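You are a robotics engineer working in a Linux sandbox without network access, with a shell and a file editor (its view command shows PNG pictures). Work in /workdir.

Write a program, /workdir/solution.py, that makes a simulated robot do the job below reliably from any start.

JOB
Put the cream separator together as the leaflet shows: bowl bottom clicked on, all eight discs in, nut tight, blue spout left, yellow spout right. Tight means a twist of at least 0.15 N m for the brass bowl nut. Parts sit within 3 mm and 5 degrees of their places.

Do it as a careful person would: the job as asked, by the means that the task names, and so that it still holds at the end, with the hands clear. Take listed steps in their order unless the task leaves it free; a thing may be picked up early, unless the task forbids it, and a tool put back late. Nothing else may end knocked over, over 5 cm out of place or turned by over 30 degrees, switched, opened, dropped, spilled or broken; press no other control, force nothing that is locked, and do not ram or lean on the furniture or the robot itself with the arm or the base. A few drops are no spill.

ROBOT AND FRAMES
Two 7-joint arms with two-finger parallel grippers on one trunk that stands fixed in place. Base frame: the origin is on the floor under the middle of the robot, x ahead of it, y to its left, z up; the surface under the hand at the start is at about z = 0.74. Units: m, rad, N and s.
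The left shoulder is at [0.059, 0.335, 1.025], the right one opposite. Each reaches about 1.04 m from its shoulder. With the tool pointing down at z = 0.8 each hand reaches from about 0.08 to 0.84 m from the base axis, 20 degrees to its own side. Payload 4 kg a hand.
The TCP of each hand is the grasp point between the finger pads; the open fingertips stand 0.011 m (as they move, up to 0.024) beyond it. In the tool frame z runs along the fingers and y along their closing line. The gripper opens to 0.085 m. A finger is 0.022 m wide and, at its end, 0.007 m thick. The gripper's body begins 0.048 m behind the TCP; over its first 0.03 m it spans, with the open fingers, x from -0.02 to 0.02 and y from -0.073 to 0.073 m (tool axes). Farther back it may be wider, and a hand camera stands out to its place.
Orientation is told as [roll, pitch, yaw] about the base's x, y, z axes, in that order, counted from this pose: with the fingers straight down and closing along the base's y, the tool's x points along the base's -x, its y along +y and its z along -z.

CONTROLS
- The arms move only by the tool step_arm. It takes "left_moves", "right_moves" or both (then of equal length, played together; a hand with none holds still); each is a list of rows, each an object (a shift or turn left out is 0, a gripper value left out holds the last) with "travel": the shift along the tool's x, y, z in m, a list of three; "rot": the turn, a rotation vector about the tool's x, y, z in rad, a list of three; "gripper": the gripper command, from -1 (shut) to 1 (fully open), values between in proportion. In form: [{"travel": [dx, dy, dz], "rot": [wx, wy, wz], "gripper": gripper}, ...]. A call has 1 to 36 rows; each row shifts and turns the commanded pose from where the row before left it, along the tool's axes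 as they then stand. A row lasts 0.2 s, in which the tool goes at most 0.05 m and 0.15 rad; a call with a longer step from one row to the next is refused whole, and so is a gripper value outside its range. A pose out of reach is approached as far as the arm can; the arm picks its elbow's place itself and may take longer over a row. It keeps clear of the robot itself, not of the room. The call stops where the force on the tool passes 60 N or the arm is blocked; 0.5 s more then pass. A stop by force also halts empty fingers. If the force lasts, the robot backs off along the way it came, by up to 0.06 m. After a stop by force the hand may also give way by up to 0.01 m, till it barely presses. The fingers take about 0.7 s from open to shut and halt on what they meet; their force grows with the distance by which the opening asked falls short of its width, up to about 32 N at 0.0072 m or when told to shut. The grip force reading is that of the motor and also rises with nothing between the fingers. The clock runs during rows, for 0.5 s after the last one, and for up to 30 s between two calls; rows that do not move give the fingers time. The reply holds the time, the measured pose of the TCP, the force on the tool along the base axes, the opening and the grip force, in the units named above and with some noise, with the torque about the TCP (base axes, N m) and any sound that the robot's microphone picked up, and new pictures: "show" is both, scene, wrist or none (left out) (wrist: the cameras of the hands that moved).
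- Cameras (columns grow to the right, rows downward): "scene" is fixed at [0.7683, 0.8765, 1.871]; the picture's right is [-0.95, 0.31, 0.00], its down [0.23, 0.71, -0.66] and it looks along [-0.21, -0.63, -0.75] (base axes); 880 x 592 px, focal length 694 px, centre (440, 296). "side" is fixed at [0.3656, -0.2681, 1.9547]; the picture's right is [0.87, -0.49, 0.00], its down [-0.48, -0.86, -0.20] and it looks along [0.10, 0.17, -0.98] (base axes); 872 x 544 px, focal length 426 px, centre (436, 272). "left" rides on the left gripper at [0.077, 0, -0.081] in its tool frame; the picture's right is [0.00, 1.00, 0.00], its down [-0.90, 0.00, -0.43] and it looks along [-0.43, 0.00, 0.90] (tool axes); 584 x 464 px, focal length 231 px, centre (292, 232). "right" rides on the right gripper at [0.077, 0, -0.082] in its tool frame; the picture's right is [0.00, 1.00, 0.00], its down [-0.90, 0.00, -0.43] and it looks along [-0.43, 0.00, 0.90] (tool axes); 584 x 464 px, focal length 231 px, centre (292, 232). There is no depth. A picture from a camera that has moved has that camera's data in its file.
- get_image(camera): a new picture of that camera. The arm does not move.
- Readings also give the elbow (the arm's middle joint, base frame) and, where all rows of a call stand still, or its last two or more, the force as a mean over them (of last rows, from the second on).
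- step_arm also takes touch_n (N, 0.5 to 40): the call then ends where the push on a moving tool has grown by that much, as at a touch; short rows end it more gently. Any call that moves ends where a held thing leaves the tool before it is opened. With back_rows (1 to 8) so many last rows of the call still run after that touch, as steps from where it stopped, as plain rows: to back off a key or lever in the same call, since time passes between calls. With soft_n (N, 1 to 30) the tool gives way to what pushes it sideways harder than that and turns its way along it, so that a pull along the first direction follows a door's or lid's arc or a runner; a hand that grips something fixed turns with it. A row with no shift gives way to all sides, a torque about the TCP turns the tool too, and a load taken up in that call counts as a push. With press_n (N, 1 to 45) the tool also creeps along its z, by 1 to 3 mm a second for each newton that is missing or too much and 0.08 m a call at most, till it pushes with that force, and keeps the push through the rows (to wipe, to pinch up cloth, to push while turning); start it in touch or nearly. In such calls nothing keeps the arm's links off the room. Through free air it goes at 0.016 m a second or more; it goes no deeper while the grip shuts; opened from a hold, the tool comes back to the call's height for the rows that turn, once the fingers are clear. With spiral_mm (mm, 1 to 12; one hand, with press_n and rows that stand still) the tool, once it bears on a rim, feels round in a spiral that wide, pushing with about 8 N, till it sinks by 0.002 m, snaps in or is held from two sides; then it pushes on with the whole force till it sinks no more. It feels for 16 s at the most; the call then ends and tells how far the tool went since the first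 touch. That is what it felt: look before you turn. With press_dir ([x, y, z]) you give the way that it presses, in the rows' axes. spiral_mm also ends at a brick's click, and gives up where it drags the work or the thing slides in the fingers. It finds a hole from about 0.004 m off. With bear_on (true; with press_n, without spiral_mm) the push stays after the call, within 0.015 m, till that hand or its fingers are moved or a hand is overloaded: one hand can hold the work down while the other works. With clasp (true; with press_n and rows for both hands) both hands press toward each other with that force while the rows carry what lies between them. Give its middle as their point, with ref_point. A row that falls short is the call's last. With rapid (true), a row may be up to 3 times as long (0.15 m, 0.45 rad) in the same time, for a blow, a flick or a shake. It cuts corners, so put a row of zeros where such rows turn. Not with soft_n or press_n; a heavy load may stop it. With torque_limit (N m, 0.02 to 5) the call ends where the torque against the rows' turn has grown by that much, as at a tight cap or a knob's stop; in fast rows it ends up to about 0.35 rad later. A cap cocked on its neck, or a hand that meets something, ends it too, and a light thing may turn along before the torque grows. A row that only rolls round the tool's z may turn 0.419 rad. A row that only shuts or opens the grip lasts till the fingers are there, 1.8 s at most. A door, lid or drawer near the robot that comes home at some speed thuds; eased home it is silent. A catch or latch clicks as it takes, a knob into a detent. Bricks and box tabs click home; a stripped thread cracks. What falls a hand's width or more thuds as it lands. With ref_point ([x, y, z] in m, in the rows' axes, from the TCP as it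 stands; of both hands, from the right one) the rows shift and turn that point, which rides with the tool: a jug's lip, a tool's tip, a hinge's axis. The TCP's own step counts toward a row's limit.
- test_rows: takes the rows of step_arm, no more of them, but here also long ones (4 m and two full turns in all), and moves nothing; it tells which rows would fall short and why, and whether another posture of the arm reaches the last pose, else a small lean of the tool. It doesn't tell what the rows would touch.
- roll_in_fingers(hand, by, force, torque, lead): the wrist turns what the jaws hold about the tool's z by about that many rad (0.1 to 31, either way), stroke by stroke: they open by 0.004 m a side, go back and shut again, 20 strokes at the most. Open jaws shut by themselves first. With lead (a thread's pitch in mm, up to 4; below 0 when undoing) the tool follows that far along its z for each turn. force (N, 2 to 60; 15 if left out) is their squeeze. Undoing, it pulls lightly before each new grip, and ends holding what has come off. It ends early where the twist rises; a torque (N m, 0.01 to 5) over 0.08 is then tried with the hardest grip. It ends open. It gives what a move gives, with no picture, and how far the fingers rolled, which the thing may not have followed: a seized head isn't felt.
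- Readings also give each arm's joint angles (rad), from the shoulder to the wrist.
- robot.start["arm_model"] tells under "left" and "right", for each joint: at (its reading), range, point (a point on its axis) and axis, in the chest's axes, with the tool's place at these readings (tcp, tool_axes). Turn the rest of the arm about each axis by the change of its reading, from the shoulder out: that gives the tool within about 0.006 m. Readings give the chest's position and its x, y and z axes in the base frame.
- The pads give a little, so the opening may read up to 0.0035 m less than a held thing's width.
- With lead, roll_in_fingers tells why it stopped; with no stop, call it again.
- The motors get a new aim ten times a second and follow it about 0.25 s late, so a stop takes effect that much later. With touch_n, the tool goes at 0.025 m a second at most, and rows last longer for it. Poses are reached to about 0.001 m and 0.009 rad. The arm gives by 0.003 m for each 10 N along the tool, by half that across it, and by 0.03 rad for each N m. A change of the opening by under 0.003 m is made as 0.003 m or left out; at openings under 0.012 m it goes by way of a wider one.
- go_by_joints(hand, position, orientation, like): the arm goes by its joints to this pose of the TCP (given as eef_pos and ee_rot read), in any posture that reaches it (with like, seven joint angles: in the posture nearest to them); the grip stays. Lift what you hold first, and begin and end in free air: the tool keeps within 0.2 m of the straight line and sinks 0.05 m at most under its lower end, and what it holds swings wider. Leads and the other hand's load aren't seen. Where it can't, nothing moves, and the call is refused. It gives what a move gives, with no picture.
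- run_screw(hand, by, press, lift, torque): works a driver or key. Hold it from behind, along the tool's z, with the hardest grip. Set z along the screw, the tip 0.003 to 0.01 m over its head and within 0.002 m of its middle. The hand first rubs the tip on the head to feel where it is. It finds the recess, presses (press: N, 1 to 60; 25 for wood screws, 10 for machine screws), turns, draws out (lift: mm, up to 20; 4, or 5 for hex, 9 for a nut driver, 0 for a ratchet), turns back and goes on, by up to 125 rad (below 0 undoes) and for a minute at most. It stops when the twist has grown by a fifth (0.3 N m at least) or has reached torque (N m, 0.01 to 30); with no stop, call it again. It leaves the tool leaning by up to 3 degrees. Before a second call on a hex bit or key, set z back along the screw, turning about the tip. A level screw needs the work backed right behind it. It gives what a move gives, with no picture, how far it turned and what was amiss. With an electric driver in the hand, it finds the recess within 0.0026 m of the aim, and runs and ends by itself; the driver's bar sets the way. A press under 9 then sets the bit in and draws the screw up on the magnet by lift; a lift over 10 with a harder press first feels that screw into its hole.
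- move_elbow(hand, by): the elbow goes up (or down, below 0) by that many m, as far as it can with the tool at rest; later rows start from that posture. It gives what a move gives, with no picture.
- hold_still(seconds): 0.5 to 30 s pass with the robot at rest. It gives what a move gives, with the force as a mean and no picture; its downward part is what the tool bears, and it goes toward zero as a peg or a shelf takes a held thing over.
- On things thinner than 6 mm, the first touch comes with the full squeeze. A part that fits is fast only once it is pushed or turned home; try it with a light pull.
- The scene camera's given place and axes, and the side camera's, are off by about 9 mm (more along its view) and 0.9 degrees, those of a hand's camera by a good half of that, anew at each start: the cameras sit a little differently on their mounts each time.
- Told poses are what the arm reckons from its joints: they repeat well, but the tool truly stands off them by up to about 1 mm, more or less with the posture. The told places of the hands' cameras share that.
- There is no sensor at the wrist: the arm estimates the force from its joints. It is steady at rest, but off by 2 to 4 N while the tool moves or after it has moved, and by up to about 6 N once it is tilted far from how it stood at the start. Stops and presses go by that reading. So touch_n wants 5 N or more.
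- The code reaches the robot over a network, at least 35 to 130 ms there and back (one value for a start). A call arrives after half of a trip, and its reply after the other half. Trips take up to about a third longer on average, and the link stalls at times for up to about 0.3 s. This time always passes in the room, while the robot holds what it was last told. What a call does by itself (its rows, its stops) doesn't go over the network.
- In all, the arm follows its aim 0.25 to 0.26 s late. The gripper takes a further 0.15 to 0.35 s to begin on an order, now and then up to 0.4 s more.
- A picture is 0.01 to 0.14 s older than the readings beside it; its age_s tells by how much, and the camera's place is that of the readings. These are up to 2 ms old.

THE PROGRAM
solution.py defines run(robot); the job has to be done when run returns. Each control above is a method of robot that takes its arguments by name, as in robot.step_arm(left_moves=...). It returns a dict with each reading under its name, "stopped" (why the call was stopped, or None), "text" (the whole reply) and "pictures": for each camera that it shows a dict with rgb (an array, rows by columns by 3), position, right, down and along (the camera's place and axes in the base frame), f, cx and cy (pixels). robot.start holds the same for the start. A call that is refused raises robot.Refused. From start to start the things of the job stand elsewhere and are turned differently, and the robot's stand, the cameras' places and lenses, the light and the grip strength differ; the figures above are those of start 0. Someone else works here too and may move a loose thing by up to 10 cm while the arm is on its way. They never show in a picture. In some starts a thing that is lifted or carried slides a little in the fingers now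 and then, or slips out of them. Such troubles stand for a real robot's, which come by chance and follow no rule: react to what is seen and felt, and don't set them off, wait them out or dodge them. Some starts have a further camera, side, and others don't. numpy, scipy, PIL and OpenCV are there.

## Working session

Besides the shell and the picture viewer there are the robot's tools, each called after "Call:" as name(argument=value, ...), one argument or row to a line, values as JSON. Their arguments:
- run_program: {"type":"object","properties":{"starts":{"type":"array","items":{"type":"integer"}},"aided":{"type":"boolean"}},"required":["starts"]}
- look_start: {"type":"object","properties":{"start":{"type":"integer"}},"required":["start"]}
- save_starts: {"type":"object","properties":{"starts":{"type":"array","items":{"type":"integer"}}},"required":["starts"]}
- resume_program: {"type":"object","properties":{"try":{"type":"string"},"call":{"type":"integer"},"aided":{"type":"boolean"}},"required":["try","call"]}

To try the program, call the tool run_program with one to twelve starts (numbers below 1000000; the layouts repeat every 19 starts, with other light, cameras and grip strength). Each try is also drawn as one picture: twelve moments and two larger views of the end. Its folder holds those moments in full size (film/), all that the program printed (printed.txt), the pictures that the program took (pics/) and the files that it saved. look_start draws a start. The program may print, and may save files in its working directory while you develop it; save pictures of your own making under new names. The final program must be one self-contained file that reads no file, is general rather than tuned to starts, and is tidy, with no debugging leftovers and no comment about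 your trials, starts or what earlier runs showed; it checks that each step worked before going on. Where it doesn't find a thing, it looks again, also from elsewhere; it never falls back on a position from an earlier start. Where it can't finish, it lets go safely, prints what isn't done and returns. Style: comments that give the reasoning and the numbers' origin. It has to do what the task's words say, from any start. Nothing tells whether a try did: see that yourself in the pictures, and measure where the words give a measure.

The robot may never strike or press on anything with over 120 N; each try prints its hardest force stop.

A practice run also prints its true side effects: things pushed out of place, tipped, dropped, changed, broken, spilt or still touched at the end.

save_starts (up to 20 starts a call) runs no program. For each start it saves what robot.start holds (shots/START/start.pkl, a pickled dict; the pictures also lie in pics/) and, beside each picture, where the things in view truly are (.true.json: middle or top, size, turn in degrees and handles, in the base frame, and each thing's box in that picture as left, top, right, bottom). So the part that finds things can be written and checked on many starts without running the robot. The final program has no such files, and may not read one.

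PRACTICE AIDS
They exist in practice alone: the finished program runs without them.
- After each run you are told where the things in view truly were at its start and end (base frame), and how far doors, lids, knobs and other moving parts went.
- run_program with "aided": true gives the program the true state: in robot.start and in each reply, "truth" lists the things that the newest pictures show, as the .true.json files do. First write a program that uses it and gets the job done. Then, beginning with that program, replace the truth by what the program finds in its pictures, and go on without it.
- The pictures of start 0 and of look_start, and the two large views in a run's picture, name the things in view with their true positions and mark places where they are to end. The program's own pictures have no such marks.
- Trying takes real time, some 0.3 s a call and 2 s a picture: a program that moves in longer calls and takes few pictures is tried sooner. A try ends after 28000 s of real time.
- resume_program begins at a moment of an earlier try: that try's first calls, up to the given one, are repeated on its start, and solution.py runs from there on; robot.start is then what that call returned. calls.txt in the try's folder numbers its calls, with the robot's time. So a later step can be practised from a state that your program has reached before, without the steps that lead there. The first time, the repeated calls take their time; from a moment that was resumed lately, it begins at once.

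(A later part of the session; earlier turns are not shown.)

```bash
cd /workdir; cat src/3_*.py src/4_*.py
```

```text
# ---------------------------------------------------------------------------------------------
# Seeing
# ---------------------------------------------------------------------------------------------

TRUST = 0.25  # weight of an edge point that is a pixel off; low, as neighbours share their errors
FEW = 20  # points added to each count, which discounts the fit of what is barely in view


def finger_reach(opening):
    """How far the fingertips stand beyond the TCP. They swing on links 57 mm long."""
    return (24.3 - 57.15) * MM + np.sqrt((57.15 * MM) ** 2 - (opening / 2 - 5 * MM) ** 2)


def finger_pieces(opening):
    """The convex pieces of the gripper: half their width along x, and their section in y and z."""
    gap, tip = opening / 2 / MM, finger_reach(opening) / MM
    pad = [(gap, tip), (gap + 7, tip), (gap + 13, tip - 38), (gap, tip - 38)]
    heel = [(gap + 2, tip - 38), (gap + 14, tip - 36), (gap + 31, tip - 47), (gap + 29, tip - 56),
            (gap + 2, tip - 48)]
    inner_link = [(gap + 2, tip - 43), (gap + 12, tip - 39), (20, -72), (7, -72)]
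    outer_link = [(gap + 32, tip - 48), (gap + 20, tip - 48), (30, -72), (gap / 2 + 50, -72)]
    palm = [(0, -60), (25, -60), (38, -72), (0, -72)]
    return [(half * MM, np.array(section) * [side * MM, MM]) for side in (-1, 1) for half, section
            in ((11, pad), (14, heel), (20, inner_link), (14, outer_link), (27, palm))]


def ramp(value, none, full):
    return np.clip((value - none) / (full - none), 0, 1)


def paints(red, blue, light):
    """How well colours fit each paint, from 0 to 1.

    The arguments are the logarithms of red to green, blue to green and brightness, less the same
    of the brown table top; that takes out the camera's cast and the light. The ramps lie between
    the ranges that were measured on the things and on the top.
    """
    grey = ramp(blue - red, 0.1, 0.22) * ramp(red, -0.45, -0.3)
    return {"table": ramp(np.hypot(red, blue), 0.12, 0.07) * ramp(abs(light), 0.9, 0.6),
            "steel": grey * ramp(light, -1.1, -0.7),
            "white": grey * ramp(light, 0.1, 0.55),
            "red": ramp(red, 0.12, 0.3) * ramp(blue, -0.5, -0.3),
            "blue": ramp(blue, 0.3, 0.45) * ramp(red, -0.25, -0.4),
            "yellow": ramp(blue, -0.1, -0.25) * ramp(red, 0.25, 0.12),
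            "green": ramp(red, -0.3, -0.5) * ramp(blue, 0.3, 0.15),
            "wood": ramp(light, 0.3, 0.55) * ramp(blue, 0.12, 0.04) * ramp(red, 0.15, 0.05),
            "black": grey * ramp(light, -0.2, -0.55)}


PAINTS = {name: number for number, name in enumerate(paints(0, 0, 0))}


class View:
    """A picture of a hand's camera, made ready for finding things."""

    def __init__(self, picture, hand):
        axes = np.c_[picture["right"], picture["down"], picture["along"]]
        self.told = frame(Rotation.from_matrix(axes).as_matrix(), picture["position"])
        if hand.camera is None:
            hand.camera = inverse(hand.measured) @ self.told
        self.hand, self.tool, self.opening = hand, self.told @ inverse(hand.camera), hand.opening
        self.focal = picture["f"]
        self.centre = np.array([picture["cx"], picture["cy"]]) - 0.5  # counted in pixels' middles
        self.size = np.array(picture["rgb"].shape[1::-1])

        image = cv2.GaussianBlur(np.float32(picture["rgb"]), (0, 0), 0.7)
        dx, dy = (cv2.Sobel(image, cv2.CV_32F, *way, scale=1 / 8) for way in ((1, 0), (0, 1)))
        # The doubled angle of each edge, as a vector whose length is near 1 where it is distinct.
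        doubled = np.dstack([(dx * dx - dy * dy).sum(2), (2 * dx * dy).sum(2)]) \
            / ((dx * dx + dy * dy).sum(2, keepdims=True) + 6 ** 2)
        self.sharp, self.soft = np.float16(doubled), np.float16(cv2.GaussianBlur(doubled, (0, 0), 2))
        self.image = np.uint8(image + 0.5)
        self.mask_fingers()

    @cached_property
    def paints(self):
        """How well each pixel fits each paint, from 0 to 255."""
        logs = np.log(np.float32(np.dstack([self.image, self.image.mean(2)])) + 6)
        tones = np.dstack([logs[..., 0] - logs[..., 1], logs[..., 2] - logs[..., 1], logs[..., 3]])
        # In front of the robot, most of what is seen is the table's top.
        pixels, _ = self.project(lattice(np.arange(0.42, 0.75, 0.01), spread(0.5, 0.01), [TABLE]))
        pixels = pixels[self.read(self.free, pixels)]
        if self.hand.brown is None or len(pixels) > 300:
            self.hand.brown = np.median(self.read(tones, pixels), 0)
        tones -= self.hand.brown
        # Its sheen changes slowly over the picture, so each pixel is set against the top near it.
        top = np.float32(self.free & (abs(tones) < (0.1, 0.1, 0.5)).all(2))[..., None]
        sums = cv2.blur(np.dstack([tones * top, top]), (121, 121))
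        tones -= sums[..., :3] / (sums[..., 3:] + 0.03)
        return np.dstack([np.uint8(255 * fit) for fit in paints(*np.moveaxis(tones, 2, 0)).values()])

    def mask_fingers(self):
        """Mark as free what shows the room rather than the gripper or the picture's border."""
        covered = np.zeros(self.size[::-1], np.uint8)
        for half, section in finger_pieces(self.opening):
            corners = np.array([(x, y, z) for x in (-half, half) for y, z in section])
            pixels, _ = self.project(moved(self.tool, corners))
            cv2.fillConvexPoly(covered, cv2.convexHull(pixels.round().astype(np.int32)), 1)
        self.free = np.cumsum(cv2.dilate(covered, np.ones((7, 7))), 0) == 0  # the hand rises from below
        self.free[[0, 1, -2, -1]] = self.free[:, [0, 1, -2, -1]] = False

    @property
    def pose(self):
        return self.told @ self.hand.mount

    @property
    def eye(self):
        return place(self.pose)

    def project(self, points):
        local = (points - self.eye) @ self.pose[:3, :3]
        depth = np.maximum(local[..., 2], 5 * MM)
        return local[..., :2] / depth[..., None] * self.focal + self.centre, depth

    def read(self, image, pixels):
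        index = np.clip(pixels + 0.5, 0, self.size - 1).astype(np.int32)
        return image.reshape(-1, *image.shape[2:]).take(index[..., 1] * self.size[0] + index[..., 0], 0)

    def visible(self, points, directions, things):
        """The points of lines that the things don't hide, and the lines' normals in the picture."""
        keep = self.read(self.free, self.project(points)[0])
        for thing in things:
            keep[keep] = ~thing.hides(points[keep], self.eye)
        points, directions = points[keep], directions[keep]
        along = unit(self.project(points + 0.1 * MM * directions)[0] - self.project(points)[0])
        return points, along[:, ::-1] * [1, -1]

    def lines(self, thing, others=(), gap=4):
        """The thing's visible lines, a point every so many pixels."""
        gap = gap * norm(thing.middle - self.eye) / self.focal
        return self.visible(*thing.lines(self.eye, gap), [thing, *others])

    def agreement(self, pixels, normals, soft=False):
        """For each point, 1 on a distinct edge that runs its way, -1 across one, 0 on none."""
        (x, y), edges = np.float32(normals.T), self.read(self.soft if soft else self.sharp, pixels)
        return edges[..., 0] * (x * x - y * y) + edges[..., 1] * (2 * x * y)

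    def slide(self, points, normals, reach):
        """As edges(), but all points move as one: no line can then be taken for its neighbour."""
        slides, pixels = lattice(spread(reach, 1), spread(reach, 1)), self.project(points)[0]
        scores = np.concatenate([self.agreement(pixels + some[:, None], normals).sum(1) for some in batches(slides)])
        distinct = scores.max() > 0.35 * (len(points) + FEW)
        return normals @ slides[scores.argmax()], np.full(len(points), float(distinct))

    def edges(self, points, normals, reach):
        """How far along each normal (pixels) the nearest distinct edge lies, and its weight."""
        steps = spread(reach + 1, 0.25)
        pixels = (self.project(points)[0][:, None] + steps[:, None] * normals[:, None]).astype(np.float32)
        samples = cv2.remap(np.float32(self.image), pixels, None, cv2.INTER_CUBIC)
        slope, steps = norm(samples[:, 4:] - samples[:, :-4]), steps[3:-3]
        before, here, after = slope[:, :-2], slope[:, 1:-1], slope[:, 2:]
        merit = (here >= before) * (here > after) * here / (here + 20) * np.exp(-(steps / reach) ** 2)
        best = np.arange(len(points)), merit.argmax(1)
        bend = np.minimum(before[best] - 2 * here[best] + after[best], -1e-6)
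        offset = steps[best[1]] + np.clip(0.125 * (before[best] - after[best]) / bend, -0.25, 0.25)
        return offset, (merit[best] > 0) * here[best] ** 2 / (here[best] ** 2 + 15 ** 2)

    def band(self, points, normals):
        """As edges(), but for the middle of a red band within 9 mm."""
        pixels, depths = self.project(points)
        steps = np.outer(self.focal / depths, spread(9 * MM, 0.25 * MM))
        pixels = pixels[:, None] + steps[..., None] * normals[:, None]
        red = self.read(self.paints, pixels)[..., PAINTS["red"]] / 255
        whole = self.read(self.free, pixels).all(1) & (red.mean(1) > 0.12)
        return (red * steps).sum(1) / (red.sum(1) + 1e-6), 1.0 * whole

    def misses(self, thing, others, reach):
        """Points on the thing, their normals, how far along these they are seen, and how surely."""
        if thing.kind is RING:  # its edges lie too close together to be told apart
            points, directions = Turned.ring(*RING.solids[0].corners.mean(0), 2 * MM)
            points, directions = moved(thing.pose, points), directions @ thing.pose[:3, :3].T
            points, normals = self.visible(points, directions, others)
            return points, normals, *self.band(points, normals)
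        points, normals = self.lines(thing, others)
        if len(points) < 8:
            return points, normals, np.zeros(len(points)), np.zeros(len(points))
        return points, normals, *(self.slide if reach > 3 else self.edges)(points, normals, reach)


def adjust(things, views, freedom, others=(), reaches=(3, 2, 1.5, 1.5), about=None, hand=None):
    """Move the things till their lines lie on the edges in the views (Gauss-Newton).

    freedom says how far a thing may be off, along and about the x, y and z of the frame "about";
    without one, those of the base, at the thing's middle. reaches tell for each round how many
    pixels away an edge is sought. With a hand, the mount of its camera is found too.
    """
    spreads = np.r_[np.tile(freedom, len(things)), [4 * MM] * 3, [0.6 * DEG] * 3] + 1e-9
    if hand is None:
        spreads[-6:] = 1e-9
    total = np.zeros(len(spreads))
    pivots = [frame(origin=thing.middle) if about is None else about for thing in things]
    for reach in reaches:
        matrix, vector = np.diag(spreads ** -2), -total / spreads ** 2
        for (number, thing), view in product(enumerate(things), views):
            points, normals, offsets, weights = view.misses(thing, without(others, thing), reach)
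            weights = TRUST * weights / (1 + (offsets / (0.35 * reach)) ** 2)
            pixels, depths = view.project(points)
            axes, pivot = view.pose[:3, :3], pivots[number]
            sway = (normals * (pixels - view.centre)).sum(1)
            slopes = np.c_[normals * view.focal, -sway] / depths[:, None] @ axes.T
            rows = np.c_[slopes @ pivot[:3, :3], np.cross(points - place(pivot), slopes) @ pivot[:3, :3],
                         -slopes @ axes, -np.cross(points - view.eye, slopes) @ axes]
            index = np.r_[6 * number:6 * number + 6, -6:0]
            matrix[np.ix_(index, index)] += rows.T @ (rows * weights[:, None])
            vector[index] += rows.T @ (weights * offsets)
        step = spreads * np.linalg.solve(matrix * np.outer(spreads, spreads), vector * spreads)
        total += step
        for thing, pivot, own in zip(things, pivots, step.reshape(-1, 6)):
            thing.pose = pivot @ motion(own) @ inverse(pivot) @ thing.pose
        if hand is not None:
            hand.mount = hand.mount @ motion(step[-6:])


# ---------------------------------------------------------------------------------------------
# Finding
# ---------------------------------------------------------------------------------------------

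SURE = 0.42  # the least fit of a thing that counts as seen
PLAIN = 0.62  # and the fit from which there is no need to look further


def fits(thing, views, others, motions=np.eye(4)[None], soft=False):
    """How well the thing fits after each motion: about 0.7 where it is, under 0.4 where it is not."""
    total, count = np.zeros(len(motions)), FEW
    for view in views:
        points, normals = view.lines(thing, others, gap=max(4, thing.kind.bound / (12 * MM)))
        for some in batches(np.arange(len(motions))):
            pixels, _ = view.project(moved(motions[some], points))
            total[some] += (view.agreement(pixels, normals, soft) * view.read(view.free, pixels)).sum(1)
        count += len(points)
    return total / count


def match(thing, views, others, motions=np.eye(4)[None], soft=False):
    """Leave the thing in the motion where it fits best, and tell how well."""
    scores = fits(thing, views, others, motions, soft)
    thing.pose = motions[scores.argmax()] @ thing.pose
    return scores.max()


def refit(thing, views, others, about, ranges, freedom):
    """Find the thing near its believed pose, and tell how well it fits.

    The ranges are shifts along and turns about the x, y and z of the frame "about". The believed
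    pose and the best few of those are adjusted; the farther one ends, the better it has to fit.
    """
    motions = about @ motion(lattice(*ranges)) @ inverse(about)
    scores = fits(thing, views, others, motions, soft=True).reshape([len(each) for each in ranges])
    peaks = np.flatnonzero(scores == maximum_filter(scores, 3))
    trials = []
    for start in (np.eye(4), *motions[peaks[np.argsort(-scores.flat[peaks])[:6]]]):
        trial = replace(thing, pose=start @ thing.pose)
        adjust([trial], views, freedom, others, (3 if trials else 5, 3, 2, 1.5, 1.5), about)
        fit = match(trial, views, others)
        doubt = 0.15 * ramp(norm(trial.skin - thing.skin).max(), 0.5 * MM, 5 * MM)
        trials.append((fit - doubt, fit, trial.pose))
    _, fit, thing.pose = max(trials, key=lambda trial: trial[0])
    return fit


def slides(thing, reach, step):
    """Motions over the table, with turns where they show."""
    x, y, arc = lattice(spread(reach, step), spread(reach, step), spread(reach * thing.aimed, step)).T
    return shift(x, y) @ shift(*thing.middle) @ spin(arc / thing.kind.bound) @ shift(*-thing.middle)


def fit_of(thing, views, others):
    """How well the thing fits where it is. A spout is first turned to where its pipe is seen,
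    which is too small a share of the whole to be found with it; without the pipe it doesn't fit."""
    if thing.kind.span < 360:
        return match(thing, views, others)
    kind, trials = replace(thing.kind, solids=thing.kind.solids[:1]), []
    for pose in thing.pose @ spin(spread(30 if thing.fitted else 180, 6) * DEG):
        alone, turns = Thing(kind, pose), pose @ spin(spread(3, 1) * DEG) @ inverse(pose)
        trials.append((match(alone, views, [replace(thing, pose=pose), *others], turns), alone.pose))
    fit, pose = max(trials, key=lambda pair: pair[0])
    if fit < 0.25:
        return fit
    thing.pose = pose
    return match(thing, views, others)


def settle(thing, views, others):
    """Fit the thing flat on the table, or propped on something where several views show that.
    Tell how well it fits."""
    spin_freedom, others = 5 * DEG * thing.aimed, without(others, thing)
    adjust([thing], views, [3 * MM, 3 * MM, 0, 0, 0, spin_freedom], others)
    if len(views) > 1:
        free, flat = replace(thing, propped=True), match(thing, views, others)
        freedom = [3 * MM, 3 * MM, 5 * MM, 8 * DEG, 8 * DEG, spin_freedom]
        if flat < PLAIN and thing.kind.paint != "wood" and thing.kind is not LEAFLET:
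            ranges = [spread(12 * MM, 4 * MM)] * 2 + [np.arange(-4, 29, 4) * MM] + [spread(36 * DEG, 9 * DEG)] * 2
            refit(free, views[:3], others, frame(origin=thing.middle), ranges + [[0]], freedom)
        adjust([free], views, freedom, others, (3, 3, 2, 1.5))
        better = thing.kind is RING or match(free, views, others) > flat + 0.05
        if thing.propped or (better and (free.skin - thing.skin)[:, 2].max() > 3.5 * MM):
            thing.pose, thing.propped = free.pose, True
    return fit_of(thing, views, others)


def best_views(thing, views, count=5):
    """The views that show the most of the thing, and the largest."""
    def worth(view):
        pixels, depths = view.project(thing.skin[::5])
        return np.mean(view.read(view.free, pixels)) ** 2 / norm(thing.middle - view.eye)

    return [view for view in sorted(views, key=worth, reverse=True)[:count] if worth(view) > 0]


class Colours:
    """The paints that the views agree on in the space over the table, cell by cell."""

    CELL = 6 * MM

    def __init__(self, views):
        # The space spans what the arms reach, up to the top of the highest part.
        xs, ys, heights = (np.arange(*span, self.CELL) for span in ((0.1, 1.15), (-0.9, 0.9), (0, 0.115)))
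        self.floor, layers = lattice(xs, ys, [TABLE]).reshape(len(xs), len(ys), 3), []
        for height in heights:
            cells, total, weights = self.floor + height * UP, 0, 1e-6
            for view in views:
                pixels, _ = view.project(cells)
                weight = np.float32(view.read(view.free, pixels) / norm(cells - view.eye) ** 2)[..., None]
                total, weights = total + view.read(view.paints, pixels) * weight, weights + weight
            layers.append(np.uint8(total / weights))
        self.cells = np.moveaxis(np.array(layers), 3, 0).copy()

    def paint(self, name, layer=0):
        return self.cells[PAINTS[name], layer] / np.float32(255)

    def table(self):
        """The corners of the table's top: the rectangle round the largest brown patch."""
        brown = cv2.morphologyEx(np.uint8(self.paint("table") > 0.6), cv2.MORPH_OPEN, np.ones((3, 3)))
        _, labels, sizes, _ = cv2.connectedComponentsWithStats(brown)
        patch = self.floor[labels == 1 + sizes[1:, cv2.CC_STAT_AREA].argmax(), :2]
        return cv2.boxPoints(cv2.minAreaRect(patch.astype(np.float32)))

    def vote(self, kind, pose):
        """For each spot, how much of the kind's paint lies on it there, with bare table round it."""
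        cells = np.round((moved(pose, kind.skin) - TABLE * UP) / self.CELL).astype(int)
        cells = cells[cells[:, 2] < self.cells.shape[1]]
        size = abs(cells[:, :2]).max() + 4
        covered = np.zeros((2 * size + 1, 2 * size + 1), np.uint8)
        covered[cells[:, 0] + size, cells[:, 1] + size] = 1
        halo = np.float32(cv2.dilate(covered, np.ones((7, 7))) - cv2.dilate(covered, np.ones((3, 3))))
        sample = np.random.default_rng(0).permutation(cells)[:150]
        on = sum(np.roll(self.paint(kind.paint, max(z, 0)), (-x, -y), (0, 1)) for x, y, z in sample) / len(sample)
        return on * (0.2 + cv2.filter2D(self.paint("table"), -1, halo / halo.sum()))

    def guesses(self, kind, rest, table):
        """The poses on the table that the colours speak for, the likeliest first."""
        span = 360 if Thing(kind, rest).lies else kind.span
        poses = spin(spread(span / 2, 10) * DEG) @ rest
        votes = np.array([self.vote(kind, pose) for pose in poses])
        best = votes.max(0)
        peaks = np.argwhere((best == maximum_filter(best, 7)) & (best > 0.08))
        peaks = sorted(map(tuple, peaks), key=lambda cell: -best[cell])
        return [shift(*self.floor[cell][:2]) @ poses[votes[:, cell[0], cell[1]].argmax()]
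                for cell in peaks if inside(table, self.floor[cell]) > -20 * MM]


def inside(outline, point):
    """How far the point lies inside the outline; below 0 outside."""
    return cv2.pointPolygonTest(outline, (float(point[0]), float(point[1])), True)


def find(wanted, views, known, table, fallen=False):
    """Search the views for the wanted kinds beside the known things; strike those found off the list.

    The colours give guesses and the edges judge them. Each round takes the best ones, which
    leaves fewer false guesses for the next. Unless they may have fallen, things are taken to
    stand upright till the last round.
    """
    colours, found = Colours(views) if wanted else None, []
    for upright, least, tries in ((not fallen, 0.55, 4), (not fallen, 0.5, 8), (False, SURE, 12)):
        scored = []
        for kind in dict.fromkeys(wanted):
            for rest in kind.rests()[:1 if upright else None]:
                guesses = (Thing(kind, pose) for pose in colours.guesses(kind, rest, table))
                guesses = (guess for guess in guesses if not any(map(guess.overlaps, known + found)))
                for guess in islice(guesses, tries + 2 * wanted.count(kind)):
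                    seen, step = best_views(guess, views), max(3 * MM, kind.bound / 40)
                    for reach in (5 * step, 3 * step):
                        match(guess, seen[:3], known + found, slides(guess, reach, step), soft=True)
                    scored.append((match(guess, seen, known + found, slides(guess, step, step / 3)), guess))
        for score, guess in sorted(scored, key=lambda pair: -pair[0]):
            if score > least and guess.kind in wanted and not any(map(guess.overlaps, known + found)):
                wanted.remove(guess.kind)
                found.append(guess)
    return found
```

```bash
cd /workdir; cat src/5_*.py
```

```text
# ---------------------------------------------------------------------------------------------
# Arms
# ---------------------------------------------------------------------------------------------

DOWN = np.diag([1.0, -1.0, -1.0, 1.0])  # the tool with its fingers down and its camera ahead
TOLD_ZERO = np.diag([-1.0, 1.0, -1.0])  # the tool's axes at roll, pitch and yaw 0
UPPER_ARM, FOREARM, WRIST_TO_TCP = 0.4208, 0.3143, 0.3095  # from the robot's arm model


def posture(origin, facing, lean=0.0):
    """A tool pose whose camera stands out toward the bearing "facing"; a lean puts it on top."""
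    return frame(origin=origin) @ spin(facing) @ pitch(-lean) @ DOWN


def lean_and_facing(pose):
    lean = swing(-UP, axis(pose))
    return lean, heading(turn(-lean) @ pose)


def raised(pose, height):
    return shift(z=height) @ pose


def rows_between(poses):
    return [{"travel": place(step).tolist(), "rot": rotation_vector(step).tolist()}
            for step in inverse(poses[:-1]) @ poses[1:]]


@lru_cache(None)
def hand_skin(opening):
    """Points over the hand up to the wrist, and what share of a margin each needs: fingertips none."""
    points = [(x, *(corner + share * side)) for half, section in finger_pieces(opening)
              for corner, side in zip(section, np.roll(section, -1, 0) - section)
              for share in np.arange(0, 1, 1 / np.ceil(norm(side) / (7 * MM)))
              for x in np.linspace(-half, half, 4)]
    body = Turned([(0, 0), (47, 0), (47, 290), (0, 290)], shift(z=-362 * MM))
    knuckles = Block((28, 124 + 0.15 * opening / MM, 34), shift(z=-83 * MM))
    camera = Block((80, 56, 95), shift(72 * MM, 0, -112 * MM))
    points = np.vstack([points] + [moved(solid.pose, solid.skin(20 * MM)) for solid in (body, knuckles, camera)])
    return points, ramp(points[:, 2], -30 * MM, -72 * MM)


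class Hand:
    """One arm with its gripper and camera."""

    def __init__(self, robot, readings, side):
        self.robot, self.readings, self.side = robot, readings, side
        self.sign = 1 if side == "left" else -1
        self.shoulder = np.array([0.06, 0.332 * self.sign, 1.0248])
        self.home = posture((0.33, 0.52 * self.sign, 1.10), 0.0)  # clear of the other arm's work
        self.camera = self.brown = None  # the camera's told place on the tool; its table colour
        self.mount = np.eye(4)  # how the camera truly sits, from its told place
        self.load = self.grip = self.taken_at = None  # the thing in the fingers, how they have it, from where
        self.heard = ""  # the sounds during this hand's moves
        self.pose = self.measured  # where the tool is aimed

    def reading(self, name):
        return np.array(self.readings[f"{self.side}_{name}"])

    @property
    def measured(self):
        axes = Rotation.from_euler("xyz", self.reading("ee_rot")).as_matrix() @ TOLD_ZERO
        return frame(axes, self.reading("eef_pos"))

    @property
    def opening(self):
        return float(self.reading("opening"))

    @property
    def twisted(self):
        """Whether the shoulder or the wrist has flipped over, as each may when it passes through
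        its straight position. The wrist tells that only while the fingers point down."""
        joints = abs(self.reading("joint angles"))
        return joints[0] > 1.9 or joints[2] > 1.6 or (joints[4] > 1.5 and tilt(self.pose @ DOWN) < 35 * DEG)

    def shut_on(self, grip):
        """Whether the opening fits the grip. The pads give, so it may read 3.5 mm less."""
        return max(grip.width - 3.6 * MM, 0.5 * MM) < self.opening < grip.width + 4 * MM

    def wrist(self, poses):
        """Where the wrist is, from the shoulder."""
        return place(poses) - WRIST_TO_TCP * axis(poses) - self.shoulder

    def bearing(self, pose):
        return np.arctan2(*self.wrist(pose)[1::-1])

    def strain(self, poses):
        """How awkward each pose is for the arm with its elbow up: 0 at ease, infinite past a limit."""
        wrist = self.wrist(poses)
        stretch, outward = norm(wrist)[..., None], unit(wrist)
        along = (UPPER_ARM ** 2 - FOREARM ** 2 + stretch ** 2) / (2 * stretch)
        upward = unit(UP - outward * outward[..., 2:])
        elbow = along * outward + np.sqrt(np.maximum(UPPER_ARM ** 2 - along ** 2, 0)) * upward
        bend = np.arccos(np.clip((unit(wrist - elbow) * axis(poses)).sum(-1), -1, 1))
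        facing = np.arctan2(poses[..., 1, 0] + poses[..., 0, 1], poses[..., 0, 0] - poses[..., 1, 1])
        twist = wrap(facing - np.arctan2(wrist[..., 1], wrist[..., 0]))
        # The joints allow a stretch of 0.243 to 0.735 m, a bend of 2.04 and a twist of 3.05 rad.
        shares = np.array([ramp(stretch[..., 0], 0.66, 0.722), ramp(stretch[..., 0], 0.34, 0.255),
                           ramp(bend, 1.7, 2.0), ramp(abs(twist), 0.5, 2.7),
                           ramp(norm((wrist + self.shoulder)[..., :2]), 0.36, 0.2)])
        return np.where(shares.max(0) < 1, (shares ** 2).sum(0), np.inf)

    def reaches(self, poses):
        """Whether the poses come within the arm's limits and stay there."""
        within = np.isfinite(self.strain(poses))
        return within[within.argmax():].all()

    def path(self, goals, step=0.04, start=None):
        """The poses, a row apart, from the start through the goals; the last joint isn't overwound."""
        poses = [self.pose if start is None else start]
        lean, facing = lean_and_facing(poses[0])
        twist = wrap(facing - self.bearing(poses[0]))
        if start is None and abs(twist) > 2.4:  # only the joint tells which way round it is wound
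            wound = -self.sign * self.reading("joint angles")[6]
            twist = wound + wrap(twist - wound)
        facing = self.bearing(poses[0]) + twist
        for goal in goals:
            new_lean, new_facing = lean_and_facing(goal)
            spun = wrap(new_facing - facing)
            if abs(spun) > 0.3:
                spun = self.bearing(goal) + wrap(new_facing - self.bearing(goal)) - facing
            origin, travel = place(poses[-1]), place(goal) - place(poses[-1])
            count = int(max(norm(travel) / step, (norm(new_lean - lean) + abs(spun)) / 0.14)) + 1
            shares = np.arange(1, count + 1)[:, None] / count
            poses += list(frame(origin=origin + shares * travel) @ turn(lean + shares * (new_lean - lean))
                          @ spin(facing + shares[:, 0] * spun) @ DOWN)
            lean, facing = new_lean, facing + spun
        return np.array(poses)

    def note(self, reply, aim=None):
        """Take in a reply, and give the reason for its stop.

        The arm hunts round its aim by half a millimetre. So the aim is reckoned from the rows,
        and gives way to the reading only as far as the two differ by more than that.
        """
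        self.readings.update(reply)
        self.pose = self.measured
        if aim is not None and not reply["stopped"]:
            gap = place(aim) - place(self.pose)
            self.pose = shift(*gap * 0.75 * ramp(norm(gap), 3 * MM, MM)) @ self.pose
        self.heard += "".join(line for line in reply["text"].split("\n") if line.startswith("heard"))
        if self.load is not None:
            self.load.pose = self.pose @ inverse(self.grip.pose)
        return reply["stopped"] or ""

    def call(self, control, aim=None, **arguments):
        try:
            return self.note(getattr(self.robot, control)(**arguments), aim)
        except self.robot.Refused as refusal:
            raise Trouble(f"{control} was refused: {refusal}") from None

    def step(self, rows, **options):
        aim = self.pose
        for row in rows:
            aim = aim @ motion(np.r_[row.get("travel", (0, 0, 0)), row.get("rot", (0, 0, 0))])
        stop = self.call("step_arm", aim, **{self.side + "_moves": rows}, **options)
        if "left the tool" in stop or (stop and not options):
            raise Trouble(stop)
        return stop

    def glide(self, *goals, step=0.04, **options):
        """Go through the goals; with touch_n, tell whether something was met on the way."""
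        for _ in range(2):  # after a push, the arm's give makes the first go end short
            rows, poses = [], self.path(goals, step)
            for row, pose in zip(rows_between(poses), poses[1:]):
                # The arm lags, and without a still row it would cut the corner at a goal.
                rows += [row, {}] if any(np.allclose(pose, goal) for goal in goals) else [row]
            for first in range(0, len(rows), 36):
                stop = self.step(rows[first:first + 36], **options)
                if "as was asked" in stop:
                    return True
                if stop:
                    raise Trouble(stop)
            if norm(place(self.pose) - place(goals[-1])) < 5 * MM:
                return False
            goals = goals[-1:]
        raise Trouble(f"the {self.side} arm fell short")

    def hit(self, goal):
        """Go to a near goal, and take out what is left of the way."""
        for _ in range(3):
            self.glide(goal, step=0.02)
            error = inverse(goal) @ self.pose
            if norm(place(error)) < 0.3 * MM and norm(rotation_vector(error)) < 0.3 * DEG:
                break

    def can_follow(self, goals):
        poses = self.path(goals)
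        poses = poses[np.unique(np.linspace(0, len(poses) - 1, 37).round().astype(int))]
        try:
            return "fall short" not in self.robot.test_rows(**{self.side + "_moves": rows_between(poses)})["text"]
        except self.robot.Refused:
            return False

    def set_jaws(self, opening):
        if abs(opening - self.opening) > 2 * MM or not opening:
            self.step([{"gripper": float(np.clip(opening / 0.0425 - 1, -1, 1))}])

    def unfold(self):
        """Go home by the joints, into the posture with the elbow up that strain() reckons with."""
        angles = [-0.61, 0.04, 0.0, 1.65, 0.0, 1.46, 0.61]
        try:
            self.call("go_by_joints", hand=self.side, position=place(self.home).tolist(),
                      orientation=[0.0, 0.0, np.pi], like=angles)
        except Trouble:
            self.glide(self.home)

    def look(self):
        return View(self.robot.get_image(camera=self.side)["pictures"][self.side], self)
```

```bash
cd /workdir; cat src/6_*.py
```

```text
# ---------------------------------------------------------------------------------------------
# Grips and seats
# ---------------------------------------------------------------------------------------------

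@dataclass(eq=False)
class Grip:
    pose: np.ndarray  # of the tool, in the part's frame
    width: float  # of what lies between the pads
    gap: float  # the opening for coming and going
    cost: float = 0.0
    rough: bool = False  # good only for putting the part on the table

    @property
    def slack(self):
        """The opening for letting go in the seat, where there is little room. The gripper gets to
        one under 12 mm only by way of a wider one."""
        return min(self.gap, max(self.width + 8 * MM, 12.5 * MM))


def grips(width, gap, height, leans, radius=0, flare=0, depth=0, inset=0, climb=0):
    """The grips on one place of a part, best lean first (mm and degrees).

    The pads close across the axis, or on a wall at the radius that may flare outward. They meet the
    part at the height, and their ends reach past that by the depth. Where a leaning pad's lower
    corner would hit something, the pad touches nearer to that corner by the inset, or higher by up
    to the climb.
    """
    found = []
    for (rank, lean), side in product(enumerate(leans), (-1, 1) if radius else (1,)):
        wall = shift(0, side * radius * MM, (height + climb * np.sin(lean * DEG)) * MM) \
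            @ turn([-side * flare * DEG, 0, 0])
        for way in (1, -1) if lean else (1,):
            pads = shift(way * inset * (lean > 0) * MM, 0, depth * MM - finger_reach(width * MM))
            cost = 0.3 * rank + (way < 0) * (lean / 45) ** 2  # the camera is best on top
            found.append(Grip(wall @ pitch(-way * lean * DEG) @ DOWN @ pads, width * MM, gap * MM, cost))
    return found


def turned_round(choices):
    """The grips all round a part whose turn matters, so that one grip means one turn."""
    return [replace(grip, pose=spin(angle * DEG) @ grip.pose) for grip in choices for angle in range(0, 360, 20)]


GRIPS = {
    BOTTOM: grips(15.6, 30, 58, (0, 25, 50), depth=9) + grips(15.6, 30, 54, (90, 80, 70, 100, 60, 108), depth=9),
    # The ring's seat is so near the tube that an upright finger's linkage would hit the tube.
    RING: grips(5, 12, 1.5, (45, 55, 35), radius=34.5, inset=11),
    DISC: grips(25.6, 40, 21, (0, 9, 15), climb=3),  # the fingertips stand on the shoulder
    TOP_DISC: grips(26, 40, 24, (0, 12, 25), climb=5),
    HOOD: grips(34, 48, 80, (0, 12, 25), climb=2),
    NUT: grips(29.4, 43, 1.5, (0, 15, 30), inset=6, climb=5),
    BLUE: turned_round(grips(3, 20, 84, (0, 15, 30), radius=56.5, depth=8)),
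    YELLOW: turned_round(grips(3, 20, 25, (0, 15, 30), radius=56.5, depth=8)),
    CHAMBER: grips(3, 20, 32, (0, 15, 30), radius=56.5, depth=8),
    FLOAT: grips(15.6, 30, 14, (0, 15, 30), inset=6, climb=3),
    TANK: grips(2, 20, 55, (0, 15, 30), radius=68.5, flare=4.5, depth=10),
    PLUG: grips(21.6, 36, 70.5, (0, 15, 30, 45, 60, 85), depth=7),
}
# A part that has fallen over or stands hemmed in is taken across its widest, from any side. One that
# is too wide for that is taken by its foot ring or its rim, with a lean that lets the wrist turn it over.
ANY_LEAN = range(30, 181, 10)
FOOT_GRIPS = grips(2.5, 14, 2.7, (60, 67, 74), radius=53.2, flare=180, depth=5, inset=11)
ROUGH_GRIPS = {kind: [replace(grip, cost=1.0, rough=True) for grip in choices] for kind, choices in {
    DISC: grips(62, 76, 1, ANY_LEAN, depth=8),
    TOP_DISC: grips(62, 76, 1, ANY_LEAN, depth=8),
    HOOD: grips(74, 85, 35, ANY_LEAN, depth=12),
    NUT: grips(29.6, 43, 5, ANY_LEAN, depth=6),
    BLUE: turned_round(grips(3, 20, 80, (45, 60), radius=56.5, depth=8, inset=8)
                       + grips(3, 20, 12, (40, 55), radius=47.5, flare=180, depth=8, inset=8)),
    YELLOW: turned_round(FOOT_GRIPS),
    CHAMBER: FOOT_GRIPS,
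    FLOAT: grips(49.6, 63, 6, ANY_LEAN, depth=6),
    TANK: FOOT_GRIPS,
}.items()}


@dataclass
class Step:
    """A step of the leaflet. Heights are those of the part's foot over the table, in mm."""

    kind: Kind
    seat: float  # where it ends
    stop: float  # where the way down in the fingers ends
    press: float  # how much farther the hand is aimed, to make sure
    host: Kind = None  # what it sits on, if it does so loosely
    facing: float = 0.0  # degrees from ahead to the left, for a spout


STEPS = [
    Step(BOTTOM, 67, 68, 2),  # it rests on its catch till it is pressed
    Step(RING, 75, 79.5, 2),  # the outer finger meets the bowl's rim
    # The discs stack 6 mm apart. Under 87.5 mm the tube's end would meet the palm.
    *[Step(DISC, seat, 87.5, 0) for seat in (77, 83)],
    *[Step(DISC, seat, seat, 2) for seat in range(89, 120, 6)],
    Step(TOP_DISC, 125, 125, 2),
    Step(HOOD, 80.5, 80.5, 2),
    Step(NUT, 169, 176.5, 2),  # it rests on the start of the thread
    # The rest sit loosely on each other, and a hand that still pressed would drag them as it opens.
    Step(BLUE, 60, 60, 0, BASE, facing=90),
    Step(YELLOW, 146, 146, 0, BLUE, facing=-90),
    Step(CHAMBER, 172, 172, 0, YELLOW),
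    Step(FLOAT, 184.5, 184.5, 0, CHAMBER),
    Step(TANK, 206, 206, 0, CHAMBER),
    Step(PLUG, 215, 215, 0, TANK),
]


# ---------------------------------------------------------------------------------------------
# Planning
# ---------------------------------------------------------------------------------------------

FAR = 20 * MM  # room beyond this makes no difference
LIFT = 35 * MM  # of the straight way up from a grip
MARGINS = 6 * MM, 1 * MM  # round the hand's body: as a rule, and where there is no other way
EASY = 3.5  # the cost of a leg up to which it is better than going by way of a stop


def room_among(things, points, needs=0.0):
    """The least room that the points have from the things, beyond what each needs."""
    needs = np.broadcast_to(needs, points.shape[:-1]).ravel()
    points, least = points.reshape(-1, 3), FAR
    points, needs = points[points[:, 2] < TABLE + 0.33], needs[points[:, 2] < TABLE + 0.33]
    for thing in things:
        near = ((points - thing.middle) ** 2).sum(1) < (thing.kind.bound + 1.5 * FAR) ** 2
        if near.any():
            least = min(least, (thing.distance(points[near]) - needs[near]).min())
    return least


class Scene:
    """What is known of the table and the things on it, and the ways between them."""

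    def __init__(self, table, things):
        self.table, self.things = table, things
        self.refused = []  # (hand, tool pose) where an arm was blocked or fell short
        self.margin = MARGINS[0]

    def but(self, thing):
        return without(self.things, thing)

    def fitted(self):
        return [thing for thing in self.things if thing.fitted]

    def loose(self, kind):
        return [thing for thing in self.things if thing.kind is kind and not thing.fitted]

    def top(self):
        """The height of the separator as far as it is built."""
        return max(thing.skin[:, 2].max() for thing in self.fitted())

    def seat(self, step, height):
        """The part's pose at a height. A loose one has 1.5 mm of play on its host; half of that
        is used to bring it nearer to the base's axis, so that offsets don't add up."""
        off = sum((self.offset(thing) for thing in self.fitted() if thing.kind is step.host), np.zeros(3))
        off -= unit(off) * min(norm(off), 0.7 * MM)
        return shift(*(place(self.fitted()[0].pose) + off)[:2], TABLE + height * MM) @ spin(step.facing * DEG)

    def offset(self, thing):
        """The level way from the base's axis to the thing's middle."""
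        return (thing.middle - self.fitted()[0].middle) * (1, 1, 0)

    def off_axis(self, thing):
        return norm(self.offset(thing))

    def lift(self, thing):
        """How far the thing has to go straight up to be free of the separator, or of the table."""
        floor = self.top() + 12 * MM if self.off_axis(thing) < 20 * MM else TABLE + LIFT
        return max(floor - thing.skin[:, 2].min(), 0.0)

    def hand_points(self, opening):
        points, shares = hand_skin(round(opening, 3))
        return points, self.margin * shares

    def room(self, tools, opening, load=None, grip=None):
        """The least room of the hand and its load at the tool poses, from the things and the wall."""
        points, needs = self.hand_points(opening)
        if grip is not None:
            carried = moved(inverse(grip.pose), load.kind.skin[::1 + len(load.kind.skin) // 500])
            points, needs = np.vstack([points, carried]), np.r_[needs, np.zeros(len(carried))]
        points = moved(tools, points)
        wall = self.table[:, 0].max() + FAR - points[..., 0].max()  # one may stand behind the table
        return min(wall, room_among(self.but(load), points, needs))

    def strain(self, hand, tools):
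        """The arm's strain, and more near the poses that it has refused."""
        strain = hand.strain(tools)
        for other, pose in self.refused:
            if other is hand:
                unlike = norm((tools - pose)[..., :3, :3].reshape(*strain.shape, 9)) \
                    + norm(place(tools) - place(pose)) / 0.25
                strain = strain + 4 * ramp(unlike, 0.9, 0.0)
        return strain

    def route(self, hand, start, goal, opening, load=None, grip=None):
        """The corners of the lowest way with good room: up, across and down. None if there is none."""
        heights = np.array([0, 20, 45, 75, 110, 150, 200, 260]) * MM

        def climbs(pose):
            """The heights over the pose that the hand gets to, and the room that it has there."""
            steps = np.arange(0, heights[-1] + MM, 15 * MM)
            free = [self.room(raised(pose, step), opening, load, grip) for step in steps]
            least = min(free[0], 4 * MM) - MM
            within = np.isfinite(hand.strain(raised(pose, heights)))
            return [height for height, fine in zip(heights, within | ~within[0])
                    if fine and min(free[:int(height / (15 * MM)) + 1]) > max(least, 0) or not height]

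        ways = [[raised(start, up), raised(goal, over)]
                for up, over in sorted(product(climbs(start), climbs(goal)), key=sum)]
        # An arm that is stretched far gains height by drawing in; one near its shoulder goes round it.
        ways += [[first, frame(last[:3, :3], middle), last] for first, last in ways
                 for middle in [hand.shoulder + WRIST_TO_TCP * axis(last)
                                + 0.5 * unit(hand.wrist(first) + hand.wrist(last))]]
        rooms = []
        for way in ways:
            poses = hand.path(way[1:], 0.025, start=way[0])
            if hand.reaches(poses):
                rooms.append((self.room(poses, opening, load, grip), -len(rooms), way))
                if rooms[-1][0] > 14 * MM:
                    break
        if not rooms or max(rooms)[0] < 3 * MM:
            return None
        corners = [start, *max(rooms)[2], goal]
        return [pose for before, pose in zip(corners, corners[1:]) if not np.allclose(before, pose)] or [goal]

    def viewpoints(self, hand, thing, like, distance):
        """Poses from which the camera has the thing clear of the fingers, nearest to "like" first."""
        sight = np.array([-np.sin(18 * DEG), 0, np.cos(18 * DEG)])  # the fingertips begin at 35 degrees
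        facings, leans, extras = lattice(np.arange(12) * 30 * DEG, np.array([-15, 0, 15, 30]) * DEG, [0, 0.06, 0.12]).T
        turned = posture(thing.middle, facings + lean_and_facing(like)[1], leans)
        tools = np.vstack([turned, [frame(like[:3, :3], thing.middle)]])
        extras = np.r_[extras, 0]
        tools = tools @ frame(origin=-place(hand.camera) - np.outer(distance + extras, sight))
        costs = self.strain(hand, tools) + 10 * extras + norm((tools - like)[:, :3, :3].reshape(-1, 9))
        top = thing.skin[thing.skin[:, 2] >= thing.middle[2]][::5]
        for index in np.argsort(costs)[:np.isfinite(costs).sum()]:
            if self.room(tools[index], hand.opening) > 12 * MM:
                eye = place(tools[index] @ hand.camera)
                hidden = np.any([other.hides(top, eye) for other in self.but(thing) if not thing.fitted], 0)
                if np.mean(hidden) < 0.25:
                    yield tools[index]

    def free_spots(self, thing, count):
        """Roomy places on the table, apart from each other, that both arms may get to."""
        spots = lattice(np.arange(0.3, 0.75, 0.02), np.arange(-0.4, 0.41, 0.02), [TABLE])
        radius = thing.kind.bound if thing.lies else thing.kind.radius
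        outlines = [other.footprint() for other in self.but(thing)]
        rooms = np.array([min(inside(self.table, spot), *(-inside(outline, spot) for outline in outlines))
                          for spot in spots]) - radius
        merits = np.minimum(rooms, 0.05) - 0.08 * norm(spots - (0.45, 0, TABLE)) \
            - 0.05 * ramp(norm(spots - place(self.fitted()[0].pose)), 0.22, 0.12)  # the separator will grow
        merits[rooms < 10 * MM] = -np.inf
        chosen = []
        while len(chosen) < count and np.isfinite(merits.max()):
            chosen.append(spots[merits.argmax()])
            merits[norm(spots - chosen[-1]) < 0.08] = -np.inf
        return chosen


@dataclass
class Leg:
    """One pick and place: the tool's poses at both ends, and how far it rises over the second."""

    cost: float
    hand: Hand
    grip: Grip
    start: np.ndarray
    end: np.ndarray
    hover: float
    rest: np.ndarray = None  # where the thing comes to rest on the table; none if it ends in the seat


class Planner:
    """Weighs the ways to get one thing into its seat."""

    def __init__(self, scene, thing, step):
        self.scene, self.thing, self.step = scene, thing, step
        self.seat = scene.seat(step, step.stop)
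        self.fallen = tilt(thing.pose) > 40 * DEG
        self.known = {}

    def best_turn(self, hand, grip, pose, picking=False):
        """The cost and tool pose of the best turn of the grip about the thing at this pose."""
        key = hand, grip, pose.tobytes(), picking
            self.known[key] = min(self.turns(hand, grip, pose, picking), key=lambda pair: pair[0])

    def turns(self, hand, grip, pose, picking):
        yield np.inf, None
        there, seated = Thing(self.thing.kind, pose), pose is self.seat
        if seated and there.kind is NUT and tilt(grip.pose @ DOWN) > 10 * DEG:
            return  # the wrist has to turn the nut about its axis
        angles = np.arange(0, 360, 360 if there.kind.span else 15) * DEG
        tools = pose @ spin(angles) @ grip.pose
        strains = self.scene.strain(hand, tools) / 2 \
            + self.scene.strain(hand, raised(tools, self.scene.lift(there))) / 2
        points, needs = self.scene.hand_points(grip.gap)
        best = np.inf
        for index in np.argsort(strains):
            if strains[index] >= best:
                break
            own = moved(tools[index], points)
            # What is held already may be let go a little over the table.
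            if (own[:, 2] - needs).min() < TABLE + (-5 if grip is hand.grip else 0.5) * MM:
                continue
            # The hand comes straight down, past whatever of the thing overhangs the grip.
            way = own + np.arange(8, 81, 8)[:, None, None] * MM * UP
            if picking and (room_among([there], own, needs) <= 0 or room_among([there], way, needs) < 3 * MM):
                continue
            heights = np.array([4, 20, 50] if seated else [0, 15, 35]) * MM
            room = self.scene.room(raised(tools[index], heights), grip.slack if seated else grip.gap, self.thing)
            if room > 0.7 * MM:
                cost = strains[index] + (1 if seated else 3) * ramp(room, 12 * MM, 0) ** 2
                best = min(best, cost)
                yield cost, tools[index]

    def legs(self, choices, start, goal):
        """The legs from one pose of the thing to another, cheapest first. No start: it is held."""
        found = []
        for hand, grip in choices:
            cost, first = (0.0, hand.pose) if start is None else self.best_turn(hand, grip, start, picking=True)
            if np.isfinite(cost):
                more, last = self.best_turn(hand, grip, goal)
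                if np.isfinite(more):
                    hover = self.scene.lift(Thing(self.thing.kind, goal))
                    found.append(Leg(cost + more + grip.cost, hand, grip, first, last, hover))
        return sorted(found, key=lambda leg: leg.cost)

    def stops(self):
        """Where the thing may wait on the table for another grip: its pose when let go, and at rest."""
        kind, (upright, *others) = self.thing.kind, self.thing.kind.rests()
        pairs = [(upright, upright)]
        if self.fallen:
            pairs += [(rest, rest) for rest in others if Thing(kind, rest).lies]
            # Let go on the edge of its foot, well short of the balance, it drops onto the foot.
            edge = shift(kind.skin[kind.skin[:, 2] < MM, 0].max())
            balance = np.arctan2(edge[0, 3], kind.skin[:, 2].mean())
            for angle, turned in product(np.arange(balance - 14 * DEG, 10 * DEG, -15 * DEG),
                                         spin(np.array([120, 180, 240] if kind.span else [0]) * DEG)):
                pairs.append((upright @ edge @ pitch(angle) @ inverse(edge) @ turned, upright @ turned))
        for spot in self.scene.free_spots(self.thing, 3 if kind.span or self.fallen else 6):
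            for pose, rest in pairs:
                for angle in range(0, 360, 45 if tilt(pose) > DEG else 120 if kind.span else 360):
                    where = shift(*spot[:2]) @ spin(angle * DEG)
                    yield where @ pose, where @ rest

    def options(self, hands, holder=None, to_seat=True):
        """The next legs that lead to the seat, the best first."""
        kind = self.thing.kind
        choices, start = list(product(hands, GRIPS[kind] + ROUGH_GRIPS.get(kind, []))), self.thing.pose
        if holder:
            choices, start = [(holder, holder.grip)], None
        direct = self.legs([choice for choice in choices if to_seat and not choice[1].rough], start, self.seat)
        easy = [leg for leg in direct if leg.cost < EASY]
        yield from easy[:6]
        others = direct[len(easy):][:4]
        onward = [choice for choice in product(hands, GRIPS[kind]) if np.isfinite(self.best_turn(*choice, self.seat)[0])]
        for stop, rest in self.stops():
            for leg in self.legs(choices, start, stop)[:2]:
                seconds = self.legs(onward, rest, self.seat)
                if seconds or holder or tilt(rest) < tilt(self.thing.pose) - 30 * DEG:
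                    more = 1 + 3 * (tilt(stop) - tilt(rest)) + (seconds[0].cost if seconds else 20)
                    others.append(replace(leg, cost=leg.cost + more, rest=rest))
        yield from sorted(others, key=lambda leg: leg.cost)[:12]


def hemmed_in(scene, steps, hands):
    """Those of the steps whose parts would be hard to get at, once the parts before them are on."""
    future, found = Scene(scene.table, scene.things), []
    for step in steps:
        for thing in scene.loose(step.kind):
            planner = Planner(future, thing, step)
            legs = planner.legs(product(hands, GRIPS[step.kind]), thing.pose, planner.seat)
            if future.off_axis(thing) < 0.17 and not (legs and legs[0].cost < EASY):
                found.append(step)
            future.things = future.but(thing) + [Thing(step.kind, planner.seat, fitted=True)]
    return found
```

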